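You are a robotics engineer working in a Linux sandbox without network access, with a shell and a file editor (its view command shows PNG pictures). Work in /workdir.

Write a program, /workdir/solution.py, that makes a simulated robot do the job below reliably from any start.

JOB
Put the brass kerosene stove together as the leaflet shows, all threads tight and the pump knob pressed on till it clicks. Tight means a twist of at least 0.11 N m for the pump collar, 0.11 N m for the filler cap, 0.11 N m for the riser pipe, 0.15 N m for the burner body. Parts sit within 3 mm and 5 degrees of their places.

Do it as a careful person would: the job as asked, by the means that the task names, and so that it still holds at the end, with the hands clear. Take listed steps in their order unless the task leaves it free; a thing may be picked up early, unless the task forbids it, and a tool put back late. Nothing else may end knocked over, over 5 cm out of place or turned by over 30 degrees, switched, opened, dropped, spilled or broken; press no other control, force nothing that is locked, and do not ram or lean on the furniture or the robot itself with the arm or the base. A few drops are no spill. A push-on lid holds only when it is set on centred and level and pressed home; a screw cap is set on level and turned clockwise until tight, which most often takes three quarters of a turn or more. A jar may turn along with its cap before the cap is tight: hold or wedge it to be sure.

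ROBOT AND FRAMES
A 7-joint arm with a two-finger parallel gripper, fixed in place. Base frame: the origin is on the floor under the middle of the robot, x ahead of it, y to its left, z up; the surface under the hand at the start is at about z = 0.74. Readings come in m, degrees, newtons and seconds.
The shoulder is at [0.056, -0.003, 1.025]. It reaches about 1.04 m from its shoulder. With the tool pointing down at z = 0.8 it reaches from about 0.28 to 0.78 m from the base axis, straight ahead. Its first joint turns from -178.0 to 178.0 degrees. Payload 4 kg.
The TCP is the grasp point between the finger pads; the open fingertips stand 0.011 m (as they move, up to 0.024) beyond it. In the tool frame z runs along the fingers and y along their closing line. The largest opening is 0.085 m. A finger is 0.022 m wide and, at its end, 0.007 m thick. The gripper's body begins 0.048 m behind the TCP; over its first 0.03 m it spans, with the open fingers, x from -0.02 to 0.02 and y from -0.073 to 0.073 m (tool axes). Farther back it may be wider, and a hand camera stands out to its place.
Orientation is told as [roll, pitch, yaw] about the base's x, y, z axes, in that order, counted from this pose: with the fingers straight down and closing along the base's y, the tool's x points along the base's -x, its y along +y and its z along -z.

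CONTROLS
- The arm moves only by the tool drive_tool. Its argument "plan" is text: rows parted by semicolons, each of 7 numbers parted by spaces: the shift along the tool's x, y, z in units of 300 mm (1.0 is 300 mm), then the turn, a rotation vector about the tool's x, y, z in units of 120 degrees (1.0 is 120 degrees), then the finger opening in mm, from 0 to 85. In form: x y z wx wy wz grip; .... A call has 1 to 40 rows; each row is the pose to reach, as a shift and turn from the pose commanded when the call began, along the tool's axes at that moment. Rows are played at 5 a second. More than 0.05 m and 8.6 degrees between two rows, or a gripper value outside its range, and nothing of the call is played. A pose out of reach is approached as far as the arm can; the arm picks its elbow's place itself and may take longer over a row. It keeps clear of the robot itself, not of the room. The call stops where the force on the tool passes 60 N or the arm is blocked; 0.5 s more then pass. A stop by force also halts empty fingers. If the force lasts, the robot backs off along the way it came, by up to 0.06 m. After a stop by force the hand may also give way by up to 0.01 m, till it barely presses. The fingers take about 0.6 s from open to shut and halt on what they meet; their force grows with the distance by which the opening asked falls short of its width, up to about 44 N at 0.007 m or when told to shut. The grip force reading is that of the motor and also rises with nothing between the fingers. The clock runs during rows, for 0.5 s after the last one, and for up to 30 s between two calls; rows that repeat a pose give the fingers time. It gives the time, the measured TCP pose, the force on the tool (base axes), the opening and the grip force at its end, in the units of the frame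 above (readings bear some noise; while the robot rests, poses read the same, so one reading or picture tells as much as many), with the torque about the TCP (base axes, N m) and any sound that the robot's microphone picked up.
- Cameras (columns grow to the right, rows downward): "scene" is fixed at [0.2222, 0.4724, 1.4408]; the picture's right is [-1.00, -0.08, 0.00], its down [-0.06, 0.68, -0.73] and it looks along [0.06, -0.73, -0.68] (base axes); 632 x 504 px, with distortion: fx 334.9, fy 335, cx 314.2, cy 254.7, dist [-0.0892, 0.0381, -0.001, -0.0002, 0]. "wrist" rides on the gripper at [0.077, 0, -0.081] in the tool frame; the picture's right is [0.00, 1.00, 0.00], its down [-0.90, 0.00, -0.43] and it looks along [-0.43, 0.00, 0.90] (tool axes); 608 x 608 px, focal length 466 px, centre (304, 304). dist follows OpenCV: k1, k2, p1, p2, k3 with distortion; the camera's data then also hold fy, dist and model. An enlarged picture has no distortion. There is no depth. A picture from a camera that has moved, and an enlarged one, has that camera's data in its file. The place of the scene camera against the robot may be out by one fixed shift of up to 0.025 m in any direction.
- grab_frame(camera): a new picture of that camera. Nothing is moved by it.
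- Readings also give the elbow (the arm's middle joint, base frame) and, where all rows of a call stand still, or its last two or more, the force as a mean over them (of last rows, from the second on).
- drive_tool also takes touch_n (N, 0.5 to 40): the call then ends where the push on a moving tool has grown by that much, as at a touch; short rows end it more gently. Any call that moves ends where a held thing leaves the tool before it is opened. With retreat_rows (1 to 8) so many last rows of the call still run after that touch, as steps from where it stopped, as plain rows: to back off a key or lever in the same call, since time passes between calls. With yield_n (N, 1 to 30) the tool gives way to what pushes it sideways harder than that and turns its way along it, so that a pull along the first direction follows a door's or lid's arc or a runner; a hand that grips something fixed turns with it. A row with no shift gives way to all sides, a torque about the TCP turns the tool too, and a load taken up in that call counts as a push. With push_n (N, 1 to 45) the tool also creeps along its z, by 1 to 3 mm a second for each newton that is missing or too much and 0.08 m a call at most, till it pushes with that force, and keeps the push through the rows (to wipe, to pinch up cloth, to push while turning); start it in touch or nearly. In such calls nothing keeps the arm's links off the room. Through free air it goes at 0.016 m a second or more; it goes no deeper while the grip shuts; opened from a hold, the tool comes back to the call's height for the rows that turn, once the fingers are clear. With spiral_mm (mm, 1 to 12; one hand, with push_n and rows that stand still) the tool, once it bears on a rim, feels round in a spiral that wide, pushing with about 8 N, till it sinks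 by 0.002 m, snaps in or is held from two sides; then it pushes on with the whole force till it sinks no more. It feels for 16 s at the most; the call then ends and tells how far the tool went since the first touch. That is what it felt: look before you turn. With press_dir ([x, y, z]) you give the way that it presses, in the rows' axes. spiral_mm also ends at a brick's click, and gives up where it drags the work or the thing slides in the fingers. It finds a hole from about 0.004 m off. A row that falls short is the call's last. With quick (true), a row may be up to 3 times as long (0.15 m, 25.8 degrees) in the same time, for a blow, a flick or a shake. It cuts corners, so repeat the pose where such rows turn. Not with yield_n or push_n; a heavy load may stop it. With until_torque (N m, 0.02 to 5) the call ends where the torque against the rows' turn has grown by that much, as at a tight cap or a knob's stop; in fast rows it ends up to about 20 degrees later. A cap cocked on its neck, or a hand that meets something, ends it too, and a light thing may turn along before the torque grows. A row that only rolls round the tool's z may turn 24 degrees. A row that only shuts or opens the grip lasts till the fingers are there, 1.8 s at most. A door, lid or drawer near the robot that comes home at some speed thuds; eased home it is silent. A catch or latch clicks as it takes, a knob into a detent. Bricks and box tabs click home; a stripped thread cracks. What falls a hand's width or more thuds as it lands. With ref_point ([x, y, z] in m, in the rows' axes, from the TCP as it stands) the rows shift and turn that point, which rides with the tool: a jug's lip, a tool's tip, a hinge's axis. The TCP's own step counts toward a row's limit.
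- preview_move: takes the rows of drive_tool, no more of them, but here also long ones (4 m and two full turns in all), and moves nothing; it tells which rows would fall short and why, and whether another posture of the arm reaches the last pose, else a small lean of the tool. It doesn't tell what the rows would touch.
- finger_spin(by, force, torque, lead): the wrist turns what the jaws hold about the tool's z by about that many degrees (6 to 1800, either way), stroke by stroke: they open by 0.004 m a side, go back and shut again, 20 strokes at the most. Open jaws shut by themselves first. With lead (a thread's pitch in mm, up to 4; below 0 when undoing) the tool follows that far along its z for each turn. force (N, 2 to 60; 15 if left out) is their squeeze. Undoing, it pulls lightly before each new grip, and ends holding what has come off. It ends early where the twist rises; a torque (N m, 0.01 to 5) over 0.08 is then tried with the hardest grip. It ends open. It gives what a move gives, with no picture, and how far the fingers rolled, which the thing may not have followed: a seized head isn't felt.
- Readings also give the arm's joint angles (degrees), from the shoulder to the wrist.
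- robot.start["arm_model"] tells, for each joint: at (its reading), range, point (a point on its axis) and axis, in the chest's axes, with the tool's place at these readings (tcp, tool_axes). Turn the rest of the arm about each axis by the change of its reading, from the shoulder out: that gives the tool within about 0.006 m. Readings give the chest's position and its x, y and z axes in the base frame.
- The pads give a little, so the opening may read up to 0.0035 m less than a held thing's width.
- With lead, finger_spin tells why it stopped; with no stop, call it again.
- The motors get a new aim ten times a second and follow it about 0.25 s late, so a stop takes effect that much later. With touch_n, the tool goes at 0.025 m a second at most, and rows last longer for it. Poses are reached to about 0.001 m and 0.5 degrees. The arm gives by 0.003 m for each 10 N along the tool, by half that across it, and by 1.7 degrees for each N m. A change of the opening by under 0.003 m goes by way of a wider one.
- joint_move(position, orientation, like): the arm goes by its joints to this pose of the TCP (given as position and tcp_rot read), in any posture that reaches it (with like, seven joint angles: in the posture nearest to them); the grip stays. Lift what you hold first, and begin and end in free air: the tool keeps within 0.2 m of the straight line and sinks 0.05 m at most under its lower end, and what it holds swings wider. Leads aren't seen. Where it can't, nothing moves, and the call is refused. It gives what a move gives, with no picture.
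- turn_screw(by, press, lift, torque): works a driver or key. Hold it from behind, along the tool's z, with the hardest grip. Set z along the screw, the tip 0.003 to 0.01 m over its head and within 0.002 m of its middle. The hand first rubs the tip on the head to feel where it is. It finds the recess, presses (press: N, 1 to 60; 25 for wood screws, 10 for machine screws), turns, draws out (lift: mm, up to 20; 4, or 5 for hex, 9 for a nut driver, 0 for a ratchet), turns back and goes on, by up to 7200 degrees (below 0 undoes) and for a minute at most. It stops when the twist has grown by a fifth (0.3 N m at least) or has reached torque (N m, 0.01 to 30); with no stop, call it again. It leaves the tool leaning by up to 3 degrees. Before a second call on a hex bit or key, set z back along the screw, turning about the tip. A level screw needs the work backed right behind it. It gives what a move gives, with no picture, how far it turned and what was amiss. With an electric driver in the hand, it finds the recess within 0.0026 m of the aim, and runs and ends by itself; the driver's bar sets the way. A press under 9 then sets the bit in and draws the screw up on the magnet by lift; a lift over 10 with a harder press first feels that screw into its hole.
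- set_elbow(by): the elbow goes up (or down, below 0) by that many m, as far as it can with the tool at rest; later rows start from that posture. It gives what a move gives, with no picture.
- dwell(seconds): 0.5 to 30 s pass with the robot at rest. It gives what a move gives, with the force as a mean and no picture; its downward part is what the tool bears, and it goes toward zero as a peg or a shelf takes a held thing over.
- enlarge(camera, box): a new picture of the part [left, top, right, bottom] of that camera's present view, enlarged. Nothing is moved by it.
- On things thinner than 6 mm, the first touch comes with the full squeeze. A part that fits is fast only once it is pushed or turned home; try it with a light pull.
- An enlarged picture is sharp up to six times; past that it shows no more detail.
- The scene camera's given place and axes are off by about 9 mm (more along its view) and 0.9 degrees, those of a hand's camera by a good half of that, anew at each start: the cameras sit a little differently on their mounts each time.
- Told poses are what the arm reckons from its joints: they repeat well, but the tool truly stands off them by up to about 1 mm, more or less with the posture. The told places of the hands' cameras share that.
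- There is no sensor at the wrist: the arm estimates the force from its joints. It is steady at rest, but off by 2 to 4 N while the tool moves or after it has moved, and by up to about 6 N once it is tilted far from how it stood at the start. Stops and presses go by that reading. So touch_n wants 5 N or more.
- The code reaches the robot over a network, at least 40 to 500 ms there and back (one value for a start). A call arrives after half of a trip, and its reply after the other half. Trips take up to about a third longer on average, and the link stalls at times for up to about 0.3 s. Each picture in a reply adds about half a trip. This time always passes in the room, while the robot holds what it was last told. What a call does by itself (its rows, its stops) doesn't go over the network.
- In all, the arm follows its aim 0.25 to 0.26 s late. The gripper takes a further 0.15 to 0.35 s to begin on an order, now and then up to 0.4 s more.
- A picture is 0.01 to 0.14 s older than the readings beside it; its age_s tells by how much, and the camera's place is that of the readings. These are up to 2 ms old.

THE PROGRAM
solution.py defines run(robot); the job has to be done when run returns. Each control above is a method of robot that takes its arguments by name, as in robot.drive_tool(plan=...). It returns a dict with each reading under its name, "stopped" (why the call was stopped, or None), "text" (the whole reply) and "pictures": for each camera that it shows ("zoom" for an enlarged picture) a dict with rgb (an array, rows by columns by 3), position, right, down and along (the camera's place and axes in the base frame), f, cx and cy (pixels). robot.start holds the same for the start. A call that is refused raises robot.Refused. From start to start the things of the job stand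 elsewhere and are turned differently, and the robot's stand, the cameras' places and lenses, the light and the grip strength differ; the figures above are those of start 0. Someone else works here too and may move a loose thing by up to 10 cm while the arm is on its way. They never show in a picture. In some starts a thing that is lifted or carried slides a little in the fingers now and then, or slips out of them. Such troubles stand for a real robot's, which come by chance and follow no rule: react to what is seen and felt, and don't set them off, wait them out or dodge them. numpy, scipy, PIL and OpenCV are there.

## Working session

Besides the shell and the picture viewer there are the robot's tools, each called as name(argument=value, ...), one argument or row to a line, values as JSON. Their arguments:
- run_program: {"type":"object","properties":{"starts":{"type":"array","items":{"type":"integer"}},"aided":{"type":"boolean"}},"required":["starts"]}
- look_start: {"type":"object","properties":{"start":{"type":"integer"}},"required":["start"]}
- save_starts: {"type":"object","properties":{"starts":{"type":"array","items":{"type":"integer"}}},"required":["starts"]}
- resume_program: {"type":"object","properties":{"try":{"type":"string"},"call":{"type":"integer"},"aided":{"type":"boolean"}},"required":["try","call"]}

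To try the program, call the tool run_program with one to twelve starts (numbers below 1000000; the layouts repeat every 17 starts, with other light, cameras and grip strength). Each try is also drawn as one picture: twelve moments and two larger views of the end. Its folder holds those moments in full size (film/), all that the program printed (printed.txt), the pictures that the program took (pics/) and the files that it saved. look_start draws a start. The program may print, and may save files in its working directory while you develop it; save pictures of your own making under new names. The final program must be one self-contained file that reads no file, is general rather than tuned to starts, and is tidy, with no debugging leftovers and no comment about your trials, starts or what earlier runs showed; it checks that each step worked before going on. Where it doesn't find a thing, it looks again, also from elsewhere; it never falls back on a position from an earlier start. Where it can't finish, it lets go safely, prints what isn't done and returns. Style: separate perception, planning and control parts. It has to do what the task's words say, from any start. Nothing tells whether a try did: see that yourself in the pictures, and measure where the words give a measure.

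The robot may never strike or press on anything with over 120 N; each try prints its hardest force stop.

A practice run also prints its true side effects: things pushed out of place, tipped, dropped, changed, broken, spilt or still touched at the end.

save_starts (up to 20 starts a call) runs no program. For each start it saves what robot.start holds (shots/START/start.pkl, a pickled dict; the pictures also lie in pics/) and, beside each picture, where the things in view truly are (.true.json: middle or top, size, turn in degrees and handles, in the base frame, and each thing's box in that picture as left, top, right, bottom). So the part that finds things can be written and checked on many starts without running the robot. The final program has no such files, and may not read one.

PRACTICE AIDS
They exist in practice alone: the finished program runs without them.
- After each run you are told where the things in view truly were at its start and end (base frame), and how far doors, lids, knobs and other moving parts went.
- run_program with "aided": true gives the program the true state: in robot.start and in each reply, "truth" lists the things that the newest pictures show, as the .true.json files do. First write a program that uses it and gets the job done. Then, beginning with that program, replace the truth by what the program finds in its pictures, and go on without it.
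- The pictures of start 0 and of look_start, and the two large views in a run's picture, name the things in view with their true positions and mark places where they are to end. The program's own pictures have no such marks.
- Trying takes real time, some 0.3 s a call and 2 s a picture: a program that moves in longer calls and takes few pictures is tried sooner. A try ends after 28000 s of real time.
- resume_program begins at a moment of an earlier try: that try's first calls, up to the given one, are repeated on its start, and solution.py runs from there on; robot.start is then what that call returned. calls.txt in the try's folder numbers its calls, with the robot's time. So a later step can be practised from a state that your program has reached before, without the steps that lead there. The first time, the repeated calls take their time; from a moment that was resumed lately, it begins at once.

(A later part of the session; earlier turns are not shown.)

```bash
cd /workdir && cat src/00_head.py src/40_plan.py
```

```text
"""Puts the brass kerosene stove together in the leaflet's order, guided by the wrist camera.

Lengths are in mm, angles in degrees, and poses are 4 x 4 matrices in the robot's base frame.
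The parts of the file: geometry, models, perception, planning, control, and the job itself.
"""
import contextlib
import functools
import itertools
import math
import re
from dataclasses import dataclass, field

import cv2
import numpy as np
from scipy.optimize import least_squares, linear_sum_assignment
from scipy.spatial import KDTree
from scipy.spatial.transform import Rotation

# ---------------------------------------------------------------------------- geometry

X, Y, Z = np.eye(3)


def frame(origin=(0, 0, 0), turn=(0, 0, 0)):
    """The pose at `origin`, turned by the rotation vector `turn`."""
    pose = np.eye(4)
    pose[:3, :3] = cv2.Rodrigues(np.radians(np.asarray(turn, float)))[0]
    pose[:3, 3] = origin
    return pose


def apply(pose, points):
    return np.asarray(points, float) @ pose[:3, :3].T + pose[:3, 3]


def inverse(pose):
    return np.linalg.inv(pose)


def origin(pose):
    return pose[:3, 3].copy()


def turn_of(pose):
    return Rotation.from_matrix(pose[:3, :3]).as_rotvec(degrees=True)


def shifted(pose, by):
    return frame(by) @ pose


def at_height(pose, z):
    return shifted(pose, (z - pose[2, 3]) * Z)


def turned(pose, pivot, turn):
    """The pose turned about a point by a rotation vector, both in the base frame."""
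    return frame(pivot, turn) @ shifted(pose, -pivot)


def turns(pose, angles, pivot=(0, 0, 0)):
    """The pose turned by each angle about the vertical through a point of its own frame."""
    return [turned(pose, apply(pose, pivot), angle * Z) for angle in angles]


def tilt_of(pose):
    return angle_between(pose[:3, 2], Z)


def blend(start, end, share):
    """The pose that lies by that share of the way from one pose to another."""
    way = inverse(start) @ end
    return start @ frame(share * origin(way), share * turn_of(way))


def upright(pose, pivot=(0, 0, 0)):
    """The pose with its tilt taken out, about a point of its own frame."""
    return turned(pose, apply(pose, pivot), tilt_of(pose) * unit(np.cross(pose[:3, 2], Z)))


def length(vectors):
    return np.linalg.norm(vectors, axis=-1)


def unit(vectors):
    return vectors / np.maximum(length(vectors), 1e-12)[..., None]


def polar(radius, angle, z=0.0):
    return np.array([radius * math.cos(math.radians(angle)), radius * math.sin(math.radians(angle)), z])


def bearing(vector):
    return math.degrees(math.atan2(vector[1], vector[0]))


def angle_between(a, b):
    return math.degrees(math.acos(np.clip(unit(a) @ unit(b), -1, 1)))


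def wrap(angle):
    return (angle + 180) % 360 - 180


def hand_pose(tcp, heading, lean=0.0):
    """A tool pose: fingers down, the camera toward `heading`, the fingertips swung that way by `lean`."""
    return frame(tcp, heading * Z) @ frame(turn=-lean * Y) @ frame(turn=180 * X)


def heading_of(tool):
    return bearing(np.cross(Z, tool[:3, 1]))

# ---------------------------------------------------------------------------- planning

SHOULDER = np.array([60.0, 0.0, 1025.0])
UPPER_ARM, FOREARM, HAND = 421, 314, 310
LENS, GAZE = np.array([77.0, 0.0, -81.0]), np.array([-0.43, 0.0, 0.9])
SURVEY_HEIGHT = 1150


def outward(point):
    return bearing(point - SHOULDER)


def posture(tool):
    """The joint angles that give the tool that pose with the elbow up."""
    def corner(a, b, opposite):
        return math.degrees(math.acos(np.clip((a * a + b * b - opposite ** 2) / (2 * a * b), -1, 1)))

    wrist = apply(tool, -HAND * Z) - SHOULDER
    lift = angle_between(wrist, Z) - corner(UPPER_ARM, length(wrist), FOREARM)
    elbow = 180 - corner(UPPER_ARM, FOREARM, length(wrist))
    rest = inverse(frame(turn=bearing(wrist) * Z) @ frame(turn=(lift + elbow) * Y)) @ tool @ frame(turn=180 * Z)
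    twist, bend, roll = Rotation.from_matrix(rest[:3, :3]).as_euler("ZYZ", degrees=True)
    return np.array([bearing(wrist), lift, 0, elbow, -twist, bend, -roll])


def tool_at(joints):
    pose = frame(SHOULDER)
    for twist, bend, link in zip(joints[0:6:2] * (1, -1, -1), joints[1:6:2], (UPPER_ARM, FOREARM, HAND)):
        pose = pose @ frame(turn=twist * Z) @ frame(turn=bend * Y) @ frame(link * Z)
    return pose @ frame(turn=(180 - joints[6]) * Z)


def within_reach(tool, spare=1.0):
    """Whether the arm can take that pose, with that share of the usual margin to its joints' ends."""
    _, _, _, elbow, twist, bend, roll = np.abs(posture(tool))
    return (3 + 15 * spare < elbow < 145 - 5 * spare and twist < 165 - 45 * spare
            and 12 * spare < bend < 117 - 5 * spare and roll < 175 - 25 * spare)


def relaxed(tool):
    """The pose with the fingertips swung outward as far as it takes to spare a stretched arm or a bent wrist."""
    for _ in range(10):
        joints = posture(tool)
        if joints[3] > 15 and joints[5] < 112:
            break
        tool = turned(tool, origin(tool), polar(4, outward(origin(tool)) - 90))
    return tool


def clearance(tool, opening, obstacles, enough):
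    """The least gap between the hand and the obstacle points, up to what is enough."""
    local = (obstacles - origin(tool)) @ tool[:3, :3]
    local = local[(local[:, 2] < fingertip(opening) + enough) & (np.abs(local[:, 1]) < 75 + enough)
                  & (np.abs(local[:, 0] - 22) < 75 + enough)]
    return min(block.distance(local).min(initial=enough) for block in hand_blocks(opening))


def survey_poses(aside):
    """Poses high above the table, all turned about the shoulder by the angle `aside`."""
    rounds = ((380, 25, np.arange(-60, 93, 38)), (580, 35, np.arange(85, -56, -28)))
    return [at_height(hand_pose(SHOULDER + polar(radius, angle), angle, lean), SURVEY_HEIGHT)
            for radius, lean, angles in rounds for angle in angles + aside]


def viewpoints(target, distance, rolls, obstacles):
    """For about each roll of the hand, if there is one: a free tool pose at which the camera looks at the target."""
    for roll in rolls:
        for share, lean in itertools.product((1, 0.6, 0.3), (0, 10, -10, 20, -20, 30, 40, 50)):
            tool = hand_pose(target, outward(target) + share * roll, lean) @ frame(-LENS - distance * GAZE)
            if within_reach(shifted(tool, 20 * Z)) and clearance(tool, 85, obstacles, 30) >= 30:
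                yield tool
                break


def hold(part, heading, lean, grip):
    """The tool's pose in the part's frame when it grips there, with that heading and that lean to the part's axis."""
    sine, cosine = math.sin(math.radians(lean)), math.cos(math.radians(lean))
    aside = 8 * sine if cosine > 0.3 else 0
    depth = part.depth + 5 * (part.slim and abs(lean) > 20)
    beyond = (depth - (11 - abs(aside)) * abs(sine)) / cosine if cosine > 0.3 else 5
    return hand_pose(grip, heading, lean) @ frame((aside, 0, min(beyond, depth) - fingertip(part.width)))


def hold_by_ends(part, roll, lean):
    """The tool's pose in the part's frame when the fingers close along its axis."""
    beside = frame(part.height / 2 * Z, lean * Z) @ frame(turn=90 * X) @ frame(turn=roll * Z)
    return beside @ frame((7 - fingertip(part.height)) * Z)


def grasps(part, lean):
    """The ways to hold the part with that lean. In the pads' corners, a long part swings unless held by its middle."""
    if part.period or abs(lean) < 28:
        return [hold(part, heading, lean, part.grip) for heading in ((0, 180) if part.period else (0,))]
    if part.height > 100:
        shares = (0.58, 0.7, 0.42) + (0.87, 0.25, 0.07) * (abs(abs(lean) - 90) < 20)
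        return [hold(part, 0, lean, share * part.height * Z) for share in shares]
    ways = [hold(part, 0, lean, part.grip - lower * Z) for lower in ((0, 8, 21) if part.slim else (0, 4))]
    if part.height < 70 and part.radius < 20 and 60 < lean < 120:
        ways += [hold_by_ends(part, roll, lean) for roll in (0, 180)]
    return ways


def span(part, grasp):
    """How far apart the fingers are in that grasp."""
    return part.height if abs(grasp[2, 1]) > 0.7 else part.width


def stances(part, pose):
    """The poses that look like that one and have the part's y axis about level, for the fingers to close along it."""
    if tilt_of(pose) < 4:
        pose = upright(pose, part.grip)
    elif not part.period:
        pose = frame(origin(pose), bearing(pose[:3, 2]) * Z) @ frame(turn=tilt_of(pose) * Y)
    alike = [pose @ frame(turn=angle * Z) for angle in range(0, 360, part.period or 10)]
    return [pose for pose in alike if abs(pose[2, 1]) < 0.36]


def resting_places(part, place):
    """Lists of poses in which the part can be let go on the table there, those that end more upright first."""
    rests = [rest for rest in part.rests() if has_heading(part, rest) or not part.peg]
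    if not part.period:
        rests += [part.grounded(frame(turn=tilt * Y)) for tilt in (60, 90)]
    for rest in sorted(rests, key=lambda pose: tilt_of(pose) > 135):
        headings = range(0, part.period or 360, 20) if has_heading(part, rest) else [0]
        yield turns(shifted(rest, (place - part.middle(rest)) * (1, 1, 0)), headings, part.height / 2 * Z)


def lowest(tool, blocks):
    return min(apply(tool, block.corners)[:, 2].min() for block in blocks)


def off_the_table(pose, grasp, openings):
    """The grasp, drawn back as far as keeps the fingertips off the table with the part at that pose."""
    tool = pose @ grasp
    below = TABLE + 1 - min(lowest(tool, finger_blocks(opening)) for opening in openings)
    up = unit(Z - tool[2, 1] * tool[:3, 1])
    return inverse(pose) @ shifted(tool, max(below, 0) * up / max(up[2], 0.5))


def safe_height(tool, opening, part, grasp, obstacles, berth=50):
    """The least height of the tool at which the hand, and the part if it holds one, pass over all within `berth`."""
    level = shifted(tool, -origin(tool))
    offsets = apply(level, np.concatenate([block.corners for block in hand_blocks(opening)]))
    if part:
        offsets = np.concatenate([offsets, apply(level @ inverse(grasp), part.skin(20)) - part.sag * Z])
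    away = length(obstacles[:, :2] - tool[:2, 3]).astype(int)
    tops = np.full(2000, TABLE + 30)
    np.maximum.at(tops, away.clip(0, 1999), obstacles[:, 2])
    return (np.maximum.accumulate(tops)[(length(offsets[:, :2]) + berth).astype(int)] - offsets[:, 2]).max() + 20


def bite(part, grasp):
    """Over what length the pads touch the part."""
    x, _, z = apply(inverse(grasp), part.waist()).T
    return np.count_nonzero((np.abs(x) < 11) & (np.abs(z - fingertip(span(part, grasp)) + 15) < 15))


def comfort(part, pose, grasp, opening):
    """How well a grasp of the part at that pose suits the fingers and the arm, from 0 to 1."""
    tool, firm = pose @ grasp, ramp(bite(part, grasp), 2, min(9, len(part.waist())))
    lean = 180 - tilt_of(tool)
    if lean > 68 or not firm or not within_reach(tool) or lowest(tool, hand_blocks(opening)[4:]) < TABLE + 8:
        return 0
    slack = ramp(opening - span(part, grasp), -2, 14)
    return firm * slack * (1 - abs(posture(tool)[6]) / 400) * (1 - lean / 75) * (1 - abs(tool[2, 1]))


def room(part, pose, grasp, opening, obstacles):
    """How freely the hand gets there from above, from 0 to 1."""
    tool = pose @ grasp
    gap = min(clearance(shifted(tool, rise * Z), opening, obstacles, 8) for rise in (0, 25))
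    above = max(safe_height(tool, opening, part, grasp, obstacles) - part.sag, tool[2, 3] + part.entry + 35)
    return ramp(gap, 1, 8) * within_reach(at_height(tool, above))


def easiest(part, choices, obstacles, to_beat=0):
    """The best of the (pose, grasp, opening) choices, with its ease in front; None if none is better than that."""
    best = None
    for ease, choice in sorted(((comfort(part, *choice), choice) for choice in choices), key=lambda rated: -rated[0]):
        if ease > to_beat and (ease := ease * room(part, *choice, obstacles)) > to_beat:
            to_beat, best = ease, (ease, *choice)
    return best


def choices_for(part, poses, grasp, slacks=(12,)):
    width = span(part, grasp)
    return [(stance, off_the_table(stance, grasp, (width, width + slack)), min(width + slack, 85))
            for pose in poses for stance in stances(part, pose) for slack in slacks]


@dataclass
class Transfer:
    source: np.ndarray       # the part's pose where it is taken
    target: np.ndarray       # and where it is set down
    grasp: np.ndarray        # the tool's pose in the part's frame
    opening: float           # of the fingers before they shut
    ease: float


def plan_transfer(part, start, targets, obstacles):
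    """The easiest way to bring the part from that pose to one of the target poses, or None."""
    best, plan = 0, None
    for lean in sorted(range(-176, 177, 8), key=lambda angle: abs(angle - 1)):
        if best > max(0.15, 0.7 * (1 - abs(lean) / 90)):
            break
        for grasp in grasps(part, lean):
            taking = easiest(part, choices_for(part, [start], grasp, (22, 12, 7)), obstacles, best)
            setting = taking and easiest(part, choices_for(part, targets, taking[2]), obstacles, best)
            if not setting:
                continue
            (_, source, _, opening), (_, target, grasp, _) = taking, setting
            take, put = source @ grasp, target @ grasp
            way = route(take, put, posture(take)[6], opening, part, grasp, obstacles)
            if all(within_reach(tool, spare=0.3) for tool in way):
                best = min(taking[0], setting[0])
                plan = Transfer(source, target, grasp, opening, best)
    return plan


def choose_transfer(part, scene):
    """To its seat if that can be done in one go; else to a free place on the table, where it will lie better."""
    obstacles, seat = scene.obstacles(part), scene.seat(part)
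    if plan := plan_transfer(part, part.pose, [seat], obstacles):
        return plan
    for rests in resting_places(part, free_place(scene, part)):
        onward = [getattr(plan_transfer(part, rest, [seat], obstacles), "ease", 0) for rest in rests]
        handy = [rest for rest, ease in zip(rests, onward) if ease >= 0.6 * max(onward)]
        if plan := plan_transfer(part, part.pose, handy, obstacles):
            return plan
    return None


def free_place(scene, part):
    """A roomy spot within easy reach, well between places where things have stood on the table."""
    def worth(spot):
        return min(length((obstacles - spot)[:, :2]).min(), 130) - abs(length((spot - SHOULDER)[:2]) - 480) / 4

    obstacles = scene.obstacles(part)[::5]
    return max((sum(places) / 3 for places in itertools.combinations_with_replacement(scene.places, 3)), key=worth)


def route(start, goal, wrist_angle, opening, part, grasp, obstacles):
    """Tool poses from start to goal: up, straight across over the things on the way, and down."""
    ends = start, goal
    rolls = [wrap(heading_of(end) - outward(origin(end))) for end in ends]
    rolls[0] = wrist_angle + wrap(rolls[0] - wrist_angle)
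    leans = [frame(turn=-heading_of(end) * Z) @ shifted(end, -origin(end)) for end in ends]
    nearest = min(260, *(length((origin(end) - SHOULDER)[:2]) for end in ends))
    count = math.ceil(max(length(origin(goal) - origin(start)) / 20, abs(rolls[1] - rolls[0]) / 20, 1))
    poses = []
    for share in np.linspace(0, 1, count + 1):
        place = origin(blend(start, goal, share))
        place += polar(max(0, nearest - length((place - SHOULDER)[:2])), outward(place))
        heading = outward(place) + rolls[0] + share * (rolls[1] - rolls[0])
        poses.append(frame(place, heading * Z) @ blend(*leans, share))
    for _ in range(2):
        heights = np.array([max(pose[2, 3], safe_height(pose, opening, part, grasp, obstacles)) for pose in poses])
        heights = np.minimum(np.maximum.accumulate(heights), np.maximum.accumulate(heights[::-1])[::-1])
        poses = [relaxed(at_height(pose, height)) for pose, height in zip(poses, heights)]
    return [*poses, goal]
```

```bash
cd /workdir && cat src/36_locate.py src/37_scene.py src/20_models.py
```

```text
def sight_tank(tank, guess, view, angles):
    """The tank's pose as one view has it, while the camera's mount is still unknown: support and pose."""
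    body = Thing("body", tank.shapes[:1])
    pose = best_shift(body, [shifted(guess, z * Z) for z in range(-20, 21, 5)], [view], 24, 2)
    pose = best_shift(tank, turns(pose, angles), [view], 4, 2)
    for reach in (4, 2):
        pose = refine(tank, pose, [view], (5, 5, 8, 0.5, 0.5, 3), reach=reach)
    return support(tank, pose, [view])[0], pose


def calibrate(tank, sightings):
    """Sets the camera's mount so that all the (view, pose) sightings agree; returns the tank's pose."""
    views, marks = [view for view, _ in sightings], tank.skin(30)
    seen = [view.project(apply(pose, marks)) for view, pose in sightings]
    first = sightings[0][1]

    def settle(x):
        views[0].mount[:] = frame(x[:3], x[3:6] / 10)
        return frame((first[0, 3] + x[6], first[1, 3] + x[7], TABLE), (bearing(first[:3, 0]) + x[8]) * Z)

    def misses(x):
        world = apply(settle(x), marks)
        return np.concatenate([x, *((view.project(world) - at).ravel() for view, at in zip(views, seen))])

    pose = settle(least_squares(misses, np.zeros(9), loss="soft_l1").x)
    for reach in (2, 1):
        pose = refine(tank, pose, views, (5, 5, 0, 0, 0, 2), reach=reach, mount_play=(4, 4, 4, 0.5, 0.5, 0.5))
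    return pose


def doubt(pose, expected):
    """How much more support it takes to believe that a held part has tipped from the expected pose to that one."""
    return 0.04 * math.sqrt(min(angle_between(pose[:3, 2], expected[:3, 2]), 9))


def fit_in_hand(part, view, slides, tilts):
    """The pose of a held part that may have slid down, and tipped about the closing line, by so much."""
    def best(poses, reach):
        return best_shift(part, poses, [view], reach, 0.4, (), plane, [doubt(pose, part.pose) for pose in poses])

    def pinched(pose):
        points = apply(pose, part.waist())
        return points[length(points - apply(view.tool, (fingertip(part.width) - 8) * Z)).argmin()]

    level = frame(turn=heading_of(view.tool) * Z)
    plane, sways = level[:3, :2].T, part.large
    tipped = [turned(part.pose, pinched(part.pose), tilt * plane[1]) for tilt in tilts]
    from_above = tilt_of(view.tool) > 150
    pose = best([shifted(pose, -slide * Z) for pose in tipped for slide in slides], (6 if from_above else 0.8, 3))
    if sways:
        angles = itertools.product((-0.6, 0, 0.6), np.arange(-4, 4.1, 0.5))
        pose = best([turned(pose, pinched(pose), by @ plane) for by in angles], 0.4)
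    play = (1, 1, 1, sways, sways or len(tilts) > 1, bool(part.period))
    return refine(part, pose, [view], play, reach=0.6, pivot=shifted(level, pinched(pose)))


def fit_within_play(part, seat, views, others):
    """The pose of a part on that seat: a slim one may lean in its socket, another may sit a little aside."""
    if not part.slim:
        return best_shift(part, turns(seat, (0, -0.6, 0.6) if part.period else [0]), views, 2, 0.2, others)
    tip = Thing("tip", [Lathe("steel", *part.shapes[0].outline.clip((0, 0.9 * part.height)))])
    aside = origin(best_shift(tip, [seat], views, 5, 0.2, others)) - origin(seat)
    return turned(seat, origin(seat), np.degrees(np.cross(Z, aside) / part.height))
class Scene:
    """Where the things are, kept up to date from pictures."""
    CERTAIN, FOUND, MADE_OUT = 0.62, 0.45, 0.35

    def __init__(self):
        self.tank, self.block, self.leaflet, self.parts = make_tank(), make_peg_block(), make_leaflet(), make_parts()
        self.rod = next(part for part in self.parts if part.name == "pump rod")
        self.pegged = {part for part in self.parts if part.peg}
        self.mounted = []
        self.places = []

    def known(self, *without):
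        return [thing for thing in (self.tank, self.block, self.leaflet, *self.parts)
                if thing.pose is not None and thing not in without]

    def exposed(self):
        """The parts that sit loosely on the stove, with no later one over them."""
        def covered(part):
            later = [other for other in self.parts[self.parts.index(part) + 1:] if other.pose is not None]
            return any(length((other.middle() - part.middle())[:2]) < 25 for other in later)

        return [part for part in self.mounted if not (part.fastened or covered(part))]

    def riders(self, thing):
        return {self.tank: self.mounted, self.block: self.pegged}.get(thing, [])

    def obstacles(self, *without):
        return np.concatenate([thing.points(8 if thing.period else 4) for thing in self.known(*without)])

    def seat(self, part):
        return self.tank.pose @ frame(part.seat)

    def put(self, thing, pose):
        """Notes a thing's pose; what stands on it goes along."""
        for part in self.riders(thing):
            part.pose = pose @ (frame(part.peg) if thing is self.block else inverse(thing.pose) @ part.pose)
        thing.pose = pose

    def find_tank(self, views):
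        """Finds the tank in the survey's pictures, and with it the camera's mount; tells whether it did."""
        for guess in ColourMap(views, (450, 50), 650).spots(self.tank, frame(TABLE * Z), [0], 3):
            near = [view for view in views if view.shows(apply(guess, self.tank.skin(20))).mean() > 0.5]
            sightings = [sight_tank(self.tank, guess, view, range(0, 360, 3)) for view in near]
            if sightings:
                guess = at_height(max(sightings, key=lambda sighting: sighting[0])[1], TABLE)
                if self.calibrate(guess, near):
                    return True
        return False

    def calibrate(self, guess, views):
        sightings = [(view, *sight_tank(self.tank, guess, view, [0])) for view in views]
        good = [(view, pose) for view, score, pose in sightings if score > 0.55]
        if good:
            self.put(self.tank, calibrate(self.tank, good))
        return len(good)

    def find(self, thing, colours):
        """Looks for the thing, standing on the table, all over the colour map; tells whether it was found."""
        matches = colours.matches(thing, frame(TABLE * Z), self.known(thing, *self.riders(thing)))
        score, pose = max(matches, key=lambda match: match[0], default=(0, None))
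        if score < self.FOUND:
            return False
        if thing is self.block:
            pose = max(turns(pose, (0, 180)), key=lambda block: sum(
                support(part, block @ frame(part.peg), colours.views, grain=1.5)[0] for part in self.pegged))
        self.put(thing, pose)
        self.places.append(origin(pose))
        return True

    def find_rest(self, colours):
        """Finds all but the tank. The round parts look much alike, so they are dealt out to the spots together."""
        alike = [part for part in self.parts if not (part.peg or part.period)]
        for thing in (self.leaflet, self.block, *(part for part in self.parts if part.period)):
            self.find(thing, colours)
        spots, best = [], {}
        for row, part in enumerate(alike):
            for score, pose in colours.matches(part, frame(TABLE * Z), self.known(*alike)):
                spots.append(origin(pose))
                pair = row, np.argmax(length(spots - origin(pose)) < 20)
                best[pair] = max(best.get(pair, (0, None)), (score, pose), key=lambda match: match[0])
        scores = np.zeros((len(alike), len(spots)))
        for pair, (score, _) in best.items():
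            scores[pair] = score
        for pair in zip(*linear_sum_assignment(scores, maximize=True)):
            if scores[pair] > self.MADE_OUT:
                self.put(alike[pair[0]], best[pair][1])
                self.places.append(spots[pair[1]])

    def perches(self):
        """Spots on top of the stove and the peg block."""
        stove = np.concatenate([thing.points() for thing in (self.tank, *self.mounted)]) - origin(self.tank.pose)
        spots = [polar(45, angle, 67) for angle in range(0, 360, 60)] + [stove[length(stove[:, :2]) < 20, 2].max() * Z]
        pegs = [] if self.block.pose is None else apply(self.block.pose, spread((-112, 0, 48), (112, 0, 48), 45))
        return [*apply(self.tank.pose, spots), *pegs]

    def suspects(self, part, colours):
        """Poses in which the part may have come to rest after a fall, the likeliest first."""
        others = self.known(part)
        rests = part.rests() + (propped(part) if part.large else [])
        matches = [match for rest in rests for match in colours.matches(part, rest, others, fallen=True)]
        if part.extent < 50:
            matches += [match for perch in self.perches() for match in perched(part, perch, colours.views, others)]
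        matches = [(score * plausibility(part, pose, colours.views, others), pose) for score, pose in matches]
        poses, surfaces = [], self.obstacles(part)
        for score, pose in sorted(matches, key=lambda match: -match[0]):
            apart = all(length(part.middle(pose) - part.middle(other)) > 15 for other in poses)
            if score > 0.2 and apart and not coincides(part, pose, surfaces):
                poses.append(pose)
        return poses

    def make_out(self, part, guess, views):
        """How the part lies, going by close views of about that pose: the merit and the pose."""
        others = self.known(part)
        pose = fit_freely(part, guess, views, others)
        if len(showing(views, part, pose)) < 2 or coincides(part, pose, self.obstacles(part)):
            return 0, pose
        score = max(merit(part, pose, views, others), support(part, pose, views, others)[0] - 0.15)
        return score * plausibility(part, pose, views, others), pose

    def track(self, thing, views):
        """Corrects the place of a thing that is at rest; tells whether it is still about there."""
        others, turnable = self.known(thing), has_heading(thing, thing.pose)
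        pose = best_shift(thing, turns(thing.pose, (0, -1.5, 1.5) if turnable else [0]), views, 6, 0.7, others)
        pose = polish(thing, pose, views, others, 1.0)
        there = merit(thing, pose, views, others) > (self.MADE_OUT if thing in self.parts else self.FOUND)
        if there:
            self.put(thing, pose)
        return there

    def track_held(self, part, view):
        """Corrects the pose of the part between the fingers; tells whether it was made out."""
        pose = fit_in_hand(part, view, range(-2, 11), [0])
        if support(part, pose, [view]) < self.CERTAIN:
            far = fit_in_hand(part, view, range(-10, 29, 2), range(-24, 25, 3))
            if support(part, far, [view]) > support(part, pose, [view]) + 0.02 + doubt(far, part.pose):
                pose = far
        there = support(part, pose, [view])[0] > self.MADE_OUT
        if there:
            part.pose = pose
        return there

    def track_seated(self, part, views):
        """Tells whether the part is seen on its seat rather than above it, and notes how it stands there."""
        others = self.known(part)
        rises = np.arange(0, 17, 4) * (3 if part.slim else 1)
        poses = [fit_within_play(part, shifted(self.seat(part), rise * Z), views, others) for rise in rises]
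        scores = [support(part, pose, views, others)[0] for pose in poses]
        there = scores[0] > max(self.MADE_OUT, max(scores) - 0.06)
        if there:
            part.pose = poses[0]
        return there

# ---------------------------------------------------------------------------- models

TABLE = 740.0
LEG_SITES = [polar(94, angle) for angle in (0, 120, -120)]
PUMP_SITE, FILLER_SITE = polar(58, 60), polar(58, -60)
PITCH, THREAD_DEPTH = 1.5, 4.5


@dataclass(eq=False)
class Thing:
    """A rigid thing. Standing upright, its own frame has z up and its origin under its middle."""
    name: str
    shapes: list
    period: float = 0        # the turn about z after which it looks the same; 0 for a round thing
    probes: tuple = None     # points on it and beside it, where its outline from above won't do
    pose: np.ndarray = None  # None while it isn't known where it is

    def __post_init__(self):
        self.radius, self.height = length(self.skin()[:, :2]).max(), self.skin()[:, 2].max()
        self.extent = math.hypot(self.radius, self.height / 2)

    @functools.cache
    def skin(self, step=3.0):
        return np.concatenate([apply(shape.pose, shape.skin(step)) for shape in self.shapes])

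    def middle(self, pose=None):
        return apply(self.pose if pose is None else pose, self.height / 2 * Z)

    def points(self, step=20.0):
        return apply(self.pose, self.skin(step))

    def grounded(self, pose):
        """The pose, raised or lowered until the thing touches the table."""
        return shifted(pose, (TABLE - apply(pose, self.skin())[:, 2].min()) * Z)

    def rests(self):
        """The poses in which it can rest on the table, upright first."""
        skin, rests = self.skin(), [frame(TABLE * Z)]
        if not self.period:
            centre = skin[:, 2].mean() * Z
            tipped = [frame(turn=tilt * Y) @ frame(-centre) for tilt in range(55, 182)]
            heights = [-apply(pose, skin)[:, 2].min() for pose in tipped]
            rests += [self.grounded(tipped[i]) for i in range(1, len(tipped) - 1)
                      if heights[i - 1] > heights[i] <= heights[i + 1]]
        return rests


@dataclass(eq=False, kw_only=True)
class Part(Thing):
    seat: np.ndarray         # where its foot belongs, in the tank's frame
    entry: float             # how far above its seat it first meets its counterpart
    grip: np.ndarray         # the middle of where the pads hold it, in its own frame
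    width: float             # its width there
    depth: float             # how far below the grip the fingertips may reach
    on_rod: bool = False     # whether that is the pump rod, which may lean
    twist: float = 0         # the torque that its thread gets, N m
    peg: tuple = None        # where its foot stands in the peg block
    clicks: bool = False

    @functools.cache
    def waist(self):
        """Points 1 mm apart on the upright line through the grip, where the part is as wide as at the grip."""
        skin = self.skin(1.0)
        as_wide = np.abs(2 * length(skin[:, :2]) - self.width) < max(2.6, 0.11 * self.width)
        heights = skin[as_wide | bool(self.period), 2]
        return self.grip * (1, 1, 0) + np.outer(np.unique(heights.round()), Z)

    def is_at(self, place, pose):
        """Whether the part, at that pose, stands upright in that place."""
        return tilt_of(pose) < 4 and length(origin(pose) - origin(place)) < (5 if self.slim else 2.5)

    @property
    def fastened(self):
        return bool(self.twist) or self.clicks

    @property
    def sag(self):
        """The extra room that it needs below it when carried, since a long part can slide far in the fingers."""
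        return float(np.clip(self.extent - 25, 0, 25))

    @property
    def large(self):
        return self.extent > 42

    @property
    def slim(self):
        return bool(self.height > 8 * self.radius)


def make_tank():
    def tube(site, outer, bore, foot, top):
        return Lathe("brass", (outer, foot), (outer, top), (bore + 1.5, top), (bore, top - 1.5), (bore, foot),
                     (0, foot), pose=frame(site))

    body = Lathe("brass", (0, 4), (80, 4), (80, 30), (82.3, 34), (80, 35), (80, 52), (74, 64), (0, 73))
    return Thing("tank", [body, tube(0 * Z, 12.5, 6.8, 72, 82), tube(PUMP_SITE, 11.5, 8.4, 67, 125),
                          tube(FILLER_SITE, 11.5, 7, 67, 86), *(tube(site, 9.5, 5.3, 8, 60) for site in LEG_SITES)],
                 period=360)


def make_peg_block():
    return Thing("peg block", [Block("wood", (-115, -25, 0), (115, 25, 48))], period=180)


def make_leaflet():
    slope = frame((0, -76, 0), 60 * X)

    def border(out):
        corners = [(-210 - out, 120, 0), (-210 - out, -out, 0), (210 + out, -out, 0), (210 + out, 120, 0)]
        return apply(slope, np.concatenate([spread(a, b, 20) for a, b in itertools.pairwise(corners)]))

    return Thing("leaflet", [Block("paper", (-210, 0, -0.3), (210, 305, 0), slope)], 360, (border(-14), border(14)))


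def make_parts():
    """The stove's parts in the leaflet's order."""
    cap = (11.8, 10.5), (11.8, 1.5), (13.3, 0), (15.2, 0), (15, 16)
    filler = [Lathe("brass", (0, 10.5), *cap, (8, 18.7)), Lathe("red", (8, 19.5), (0, 19.5))]
    riser = [Lathe("brass", (7, 32), (7, 44.5), (12, 44.5), (12, 47.5), (5, 47.5), (5, 61), (4, 63), (0, 63)),
             Lathe("brass", (6, 10), (12, 10), (12, 32), (7, 32), rough=True),
             Lathe("brass", (0, 0), (4.8, 0), (6, 1.2), (6, 10))]
    rod = [Lathe("steel", (3, 16), (3, 86.5), (2.55, 88), (0, 88)),
           Lathe("brass", (3, 36), (7.4, 36), (7.4, 40), (3, 40)),
           Lathe("leather", (0, 0), (6.5, 0), (8, 1.5), (8, 16), (3, 16))]
    collar = Lathe("brass", (3.5, 12.5), (5.4, 10.5), *cap, (5.4, 16), (3.5, 14), (3.5, 12.5))
    cup = Lathe("brass", (5.4, 1), (6.4, 0), (24, 0), (27, 15), (23.5, 15), (20.5, 3), (6.2, 3), (5.4, 2), (5.4, 1))
    burner = Lathe("brass", (0, 13), (5.3, 13), (5.3, 1.2), (6.5, 0), (9, 0), (9, 15.5), (16.5, 22), (18.7, 22),
                   (18.7, 34), (7.5, 34), (7.5, 40), (6.1, 43), (0, 43))
    thimble = Lathe("steel", (0, 12), (8, 12), (8, 1.5), (9.5, 0), (11.85, 0), (11.85, 13.5), (9, 16), (0, 16))
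    flame_cap = Lathe("dark", (0, 18), (12.7, 18), (12.7, 1.5), (14.2, 0), (17, 0), (17, 20), (12, 22.3), (7, 23),
                      (0, 23))
    shield = Lathe("blue", (27.5, 0), (30.5, 0), (30.5, 50), (27.5, 50), (27.5, 8), (23.3, 8), (23.3, 5),
                   (27.5, 5), (27.5, 0))
    knob = Lathe("dark", (0, 10), (3.2, 10), (3.2, 1.5), (4.7, 0), (8.5, 0), (8.5, 11), (13, 15), (13, 23),
                 (9, 27), (0, 27))
    leg = Lathe("steel", (0, 0), (4, 0), (5, 1.5), (5, 165), (3.25, 165), (3.25, 172), (1.25, 178), (0, 178))
    ring = [Lathe("dark", (74, 0), (86, 0), (86, 4), (74, 4), (74, 0)),
            *(Lathe("dark", (4, 2), (6, 0), (11, 0), (11, 12), (4, 12), (4, 2), pose=frame(s)) for s in LEG_SITES),
            *(Block("dark", (-86, -2.5, 4), (-46, 2.5, 20), frame(turn=angle * Z)) for angle in (0, 120, -120))]
    return [
        Part("filler cap", filler, seat=FILLER_SITE + 76 * Z, entry=10, grip=9 * Z, width=30, depth=6, twist=0.22),
        Part("riser pipe", riser, seat=72 * Z, entry=10, grip=38 * Z, width=24.5, depth=18, twist=0.22,
             peg=(-90, 0, 38)),
        Part("pump rod", rod, seat=PUMP_SITE + 69 * Z, entry=56, grip=78 * Z, width=6, depth=10, peg=(-45, 0, 6)),
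        Part("pump collar", [collar], seat=PUMP_SITE + 115 * Z, entry=42, grip=9 * Z, width=30, depth=6,
             on_rod=True, twist=0.22),
        Part("spirit cup", [cup], seat=119.5 * Z, entry=15.5, grip=13 * Z, width=54, depth=10),
        Part("burner body", [burner], seat=122.5 * Z, entry=12.5, grip=28 * Z, width=37.5, depth=9, twist=0.28),
        Part("burner thimble", [thimble], seat=156.5 * Z, entry=9, grip=9 * Z, width=24, depth=6.5),
        Part("flame cap", [flame_cap], seat=156.5 * Z, entry=16, grip=13 * Z, width=34, depth=9),
        Part("wind shield", [shield], seat=129.5 * Z, entry=51, grip=40 * Z, width=61, depth=12),
        Part("pump knob", [knob], seat=PUMP_SITE + 147 * Z, entry=10, grip=19 * Z, width=26, depth=9,
             on_rod=True, clicks=True),
        *(Part("stove leg", [leg], seat=site + 22 * Z, entry=38, grip=154 * Z, width=10, depth=11, peg=(45 * i, 0, 6))
          for i, site in enumerate(LEG_SITES)),
        Part("pan ring", ring, 120, seat=187 * Z, entry=13, grip=np.array([-58, 0, 13]), width=5, depth=8),
    ]


def fingertip(opening):
    """How far the fingertips stand beyond the TCP."""
    return np.interp(opening, (5, 30, 55, 70, 85), (24.1, 23.3, 19.7, 16.0, 10.7))


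@functools.cache
def finger_blocks(opening):
    half, tip = opening / 2, fingertip(opening)
    return [Block("dark", (-11, side * half, tip - top), (11, side * (half + thick), tip - bottom))
            for side in (-1, 1) for thick, bottom, top in ((8, 0, 16), (15, 16, 50))]


@functools.cache
def hand_blocks(opening):
    """The fingers, their linkage, the gripper's body and the cameras, in the tool's frame."""
    widest = max(opening / 2 + 31, 65)
    steps = [(min(opening / 2 + out, widest), fingertip(opening) - back) for out, back in ((35, 45), (43, 57), (65, 71))]
    boxes = (*(((-20, -wide, -100), (20, wide, front)) for wide, front in steps), ((-40, -40, -320), (40, 40, -100)),
             ((-53, -17, -125), (-30, 17, -80)), ((62, -20, -120), (97, 20, -80)),
             ((38, -20, -145), (70, 20, -105)), ((0, -45, -170), (75, 45, -145)))
    return finger_blocks(opening) + [Block("dark", *box) for box in boxes]
```

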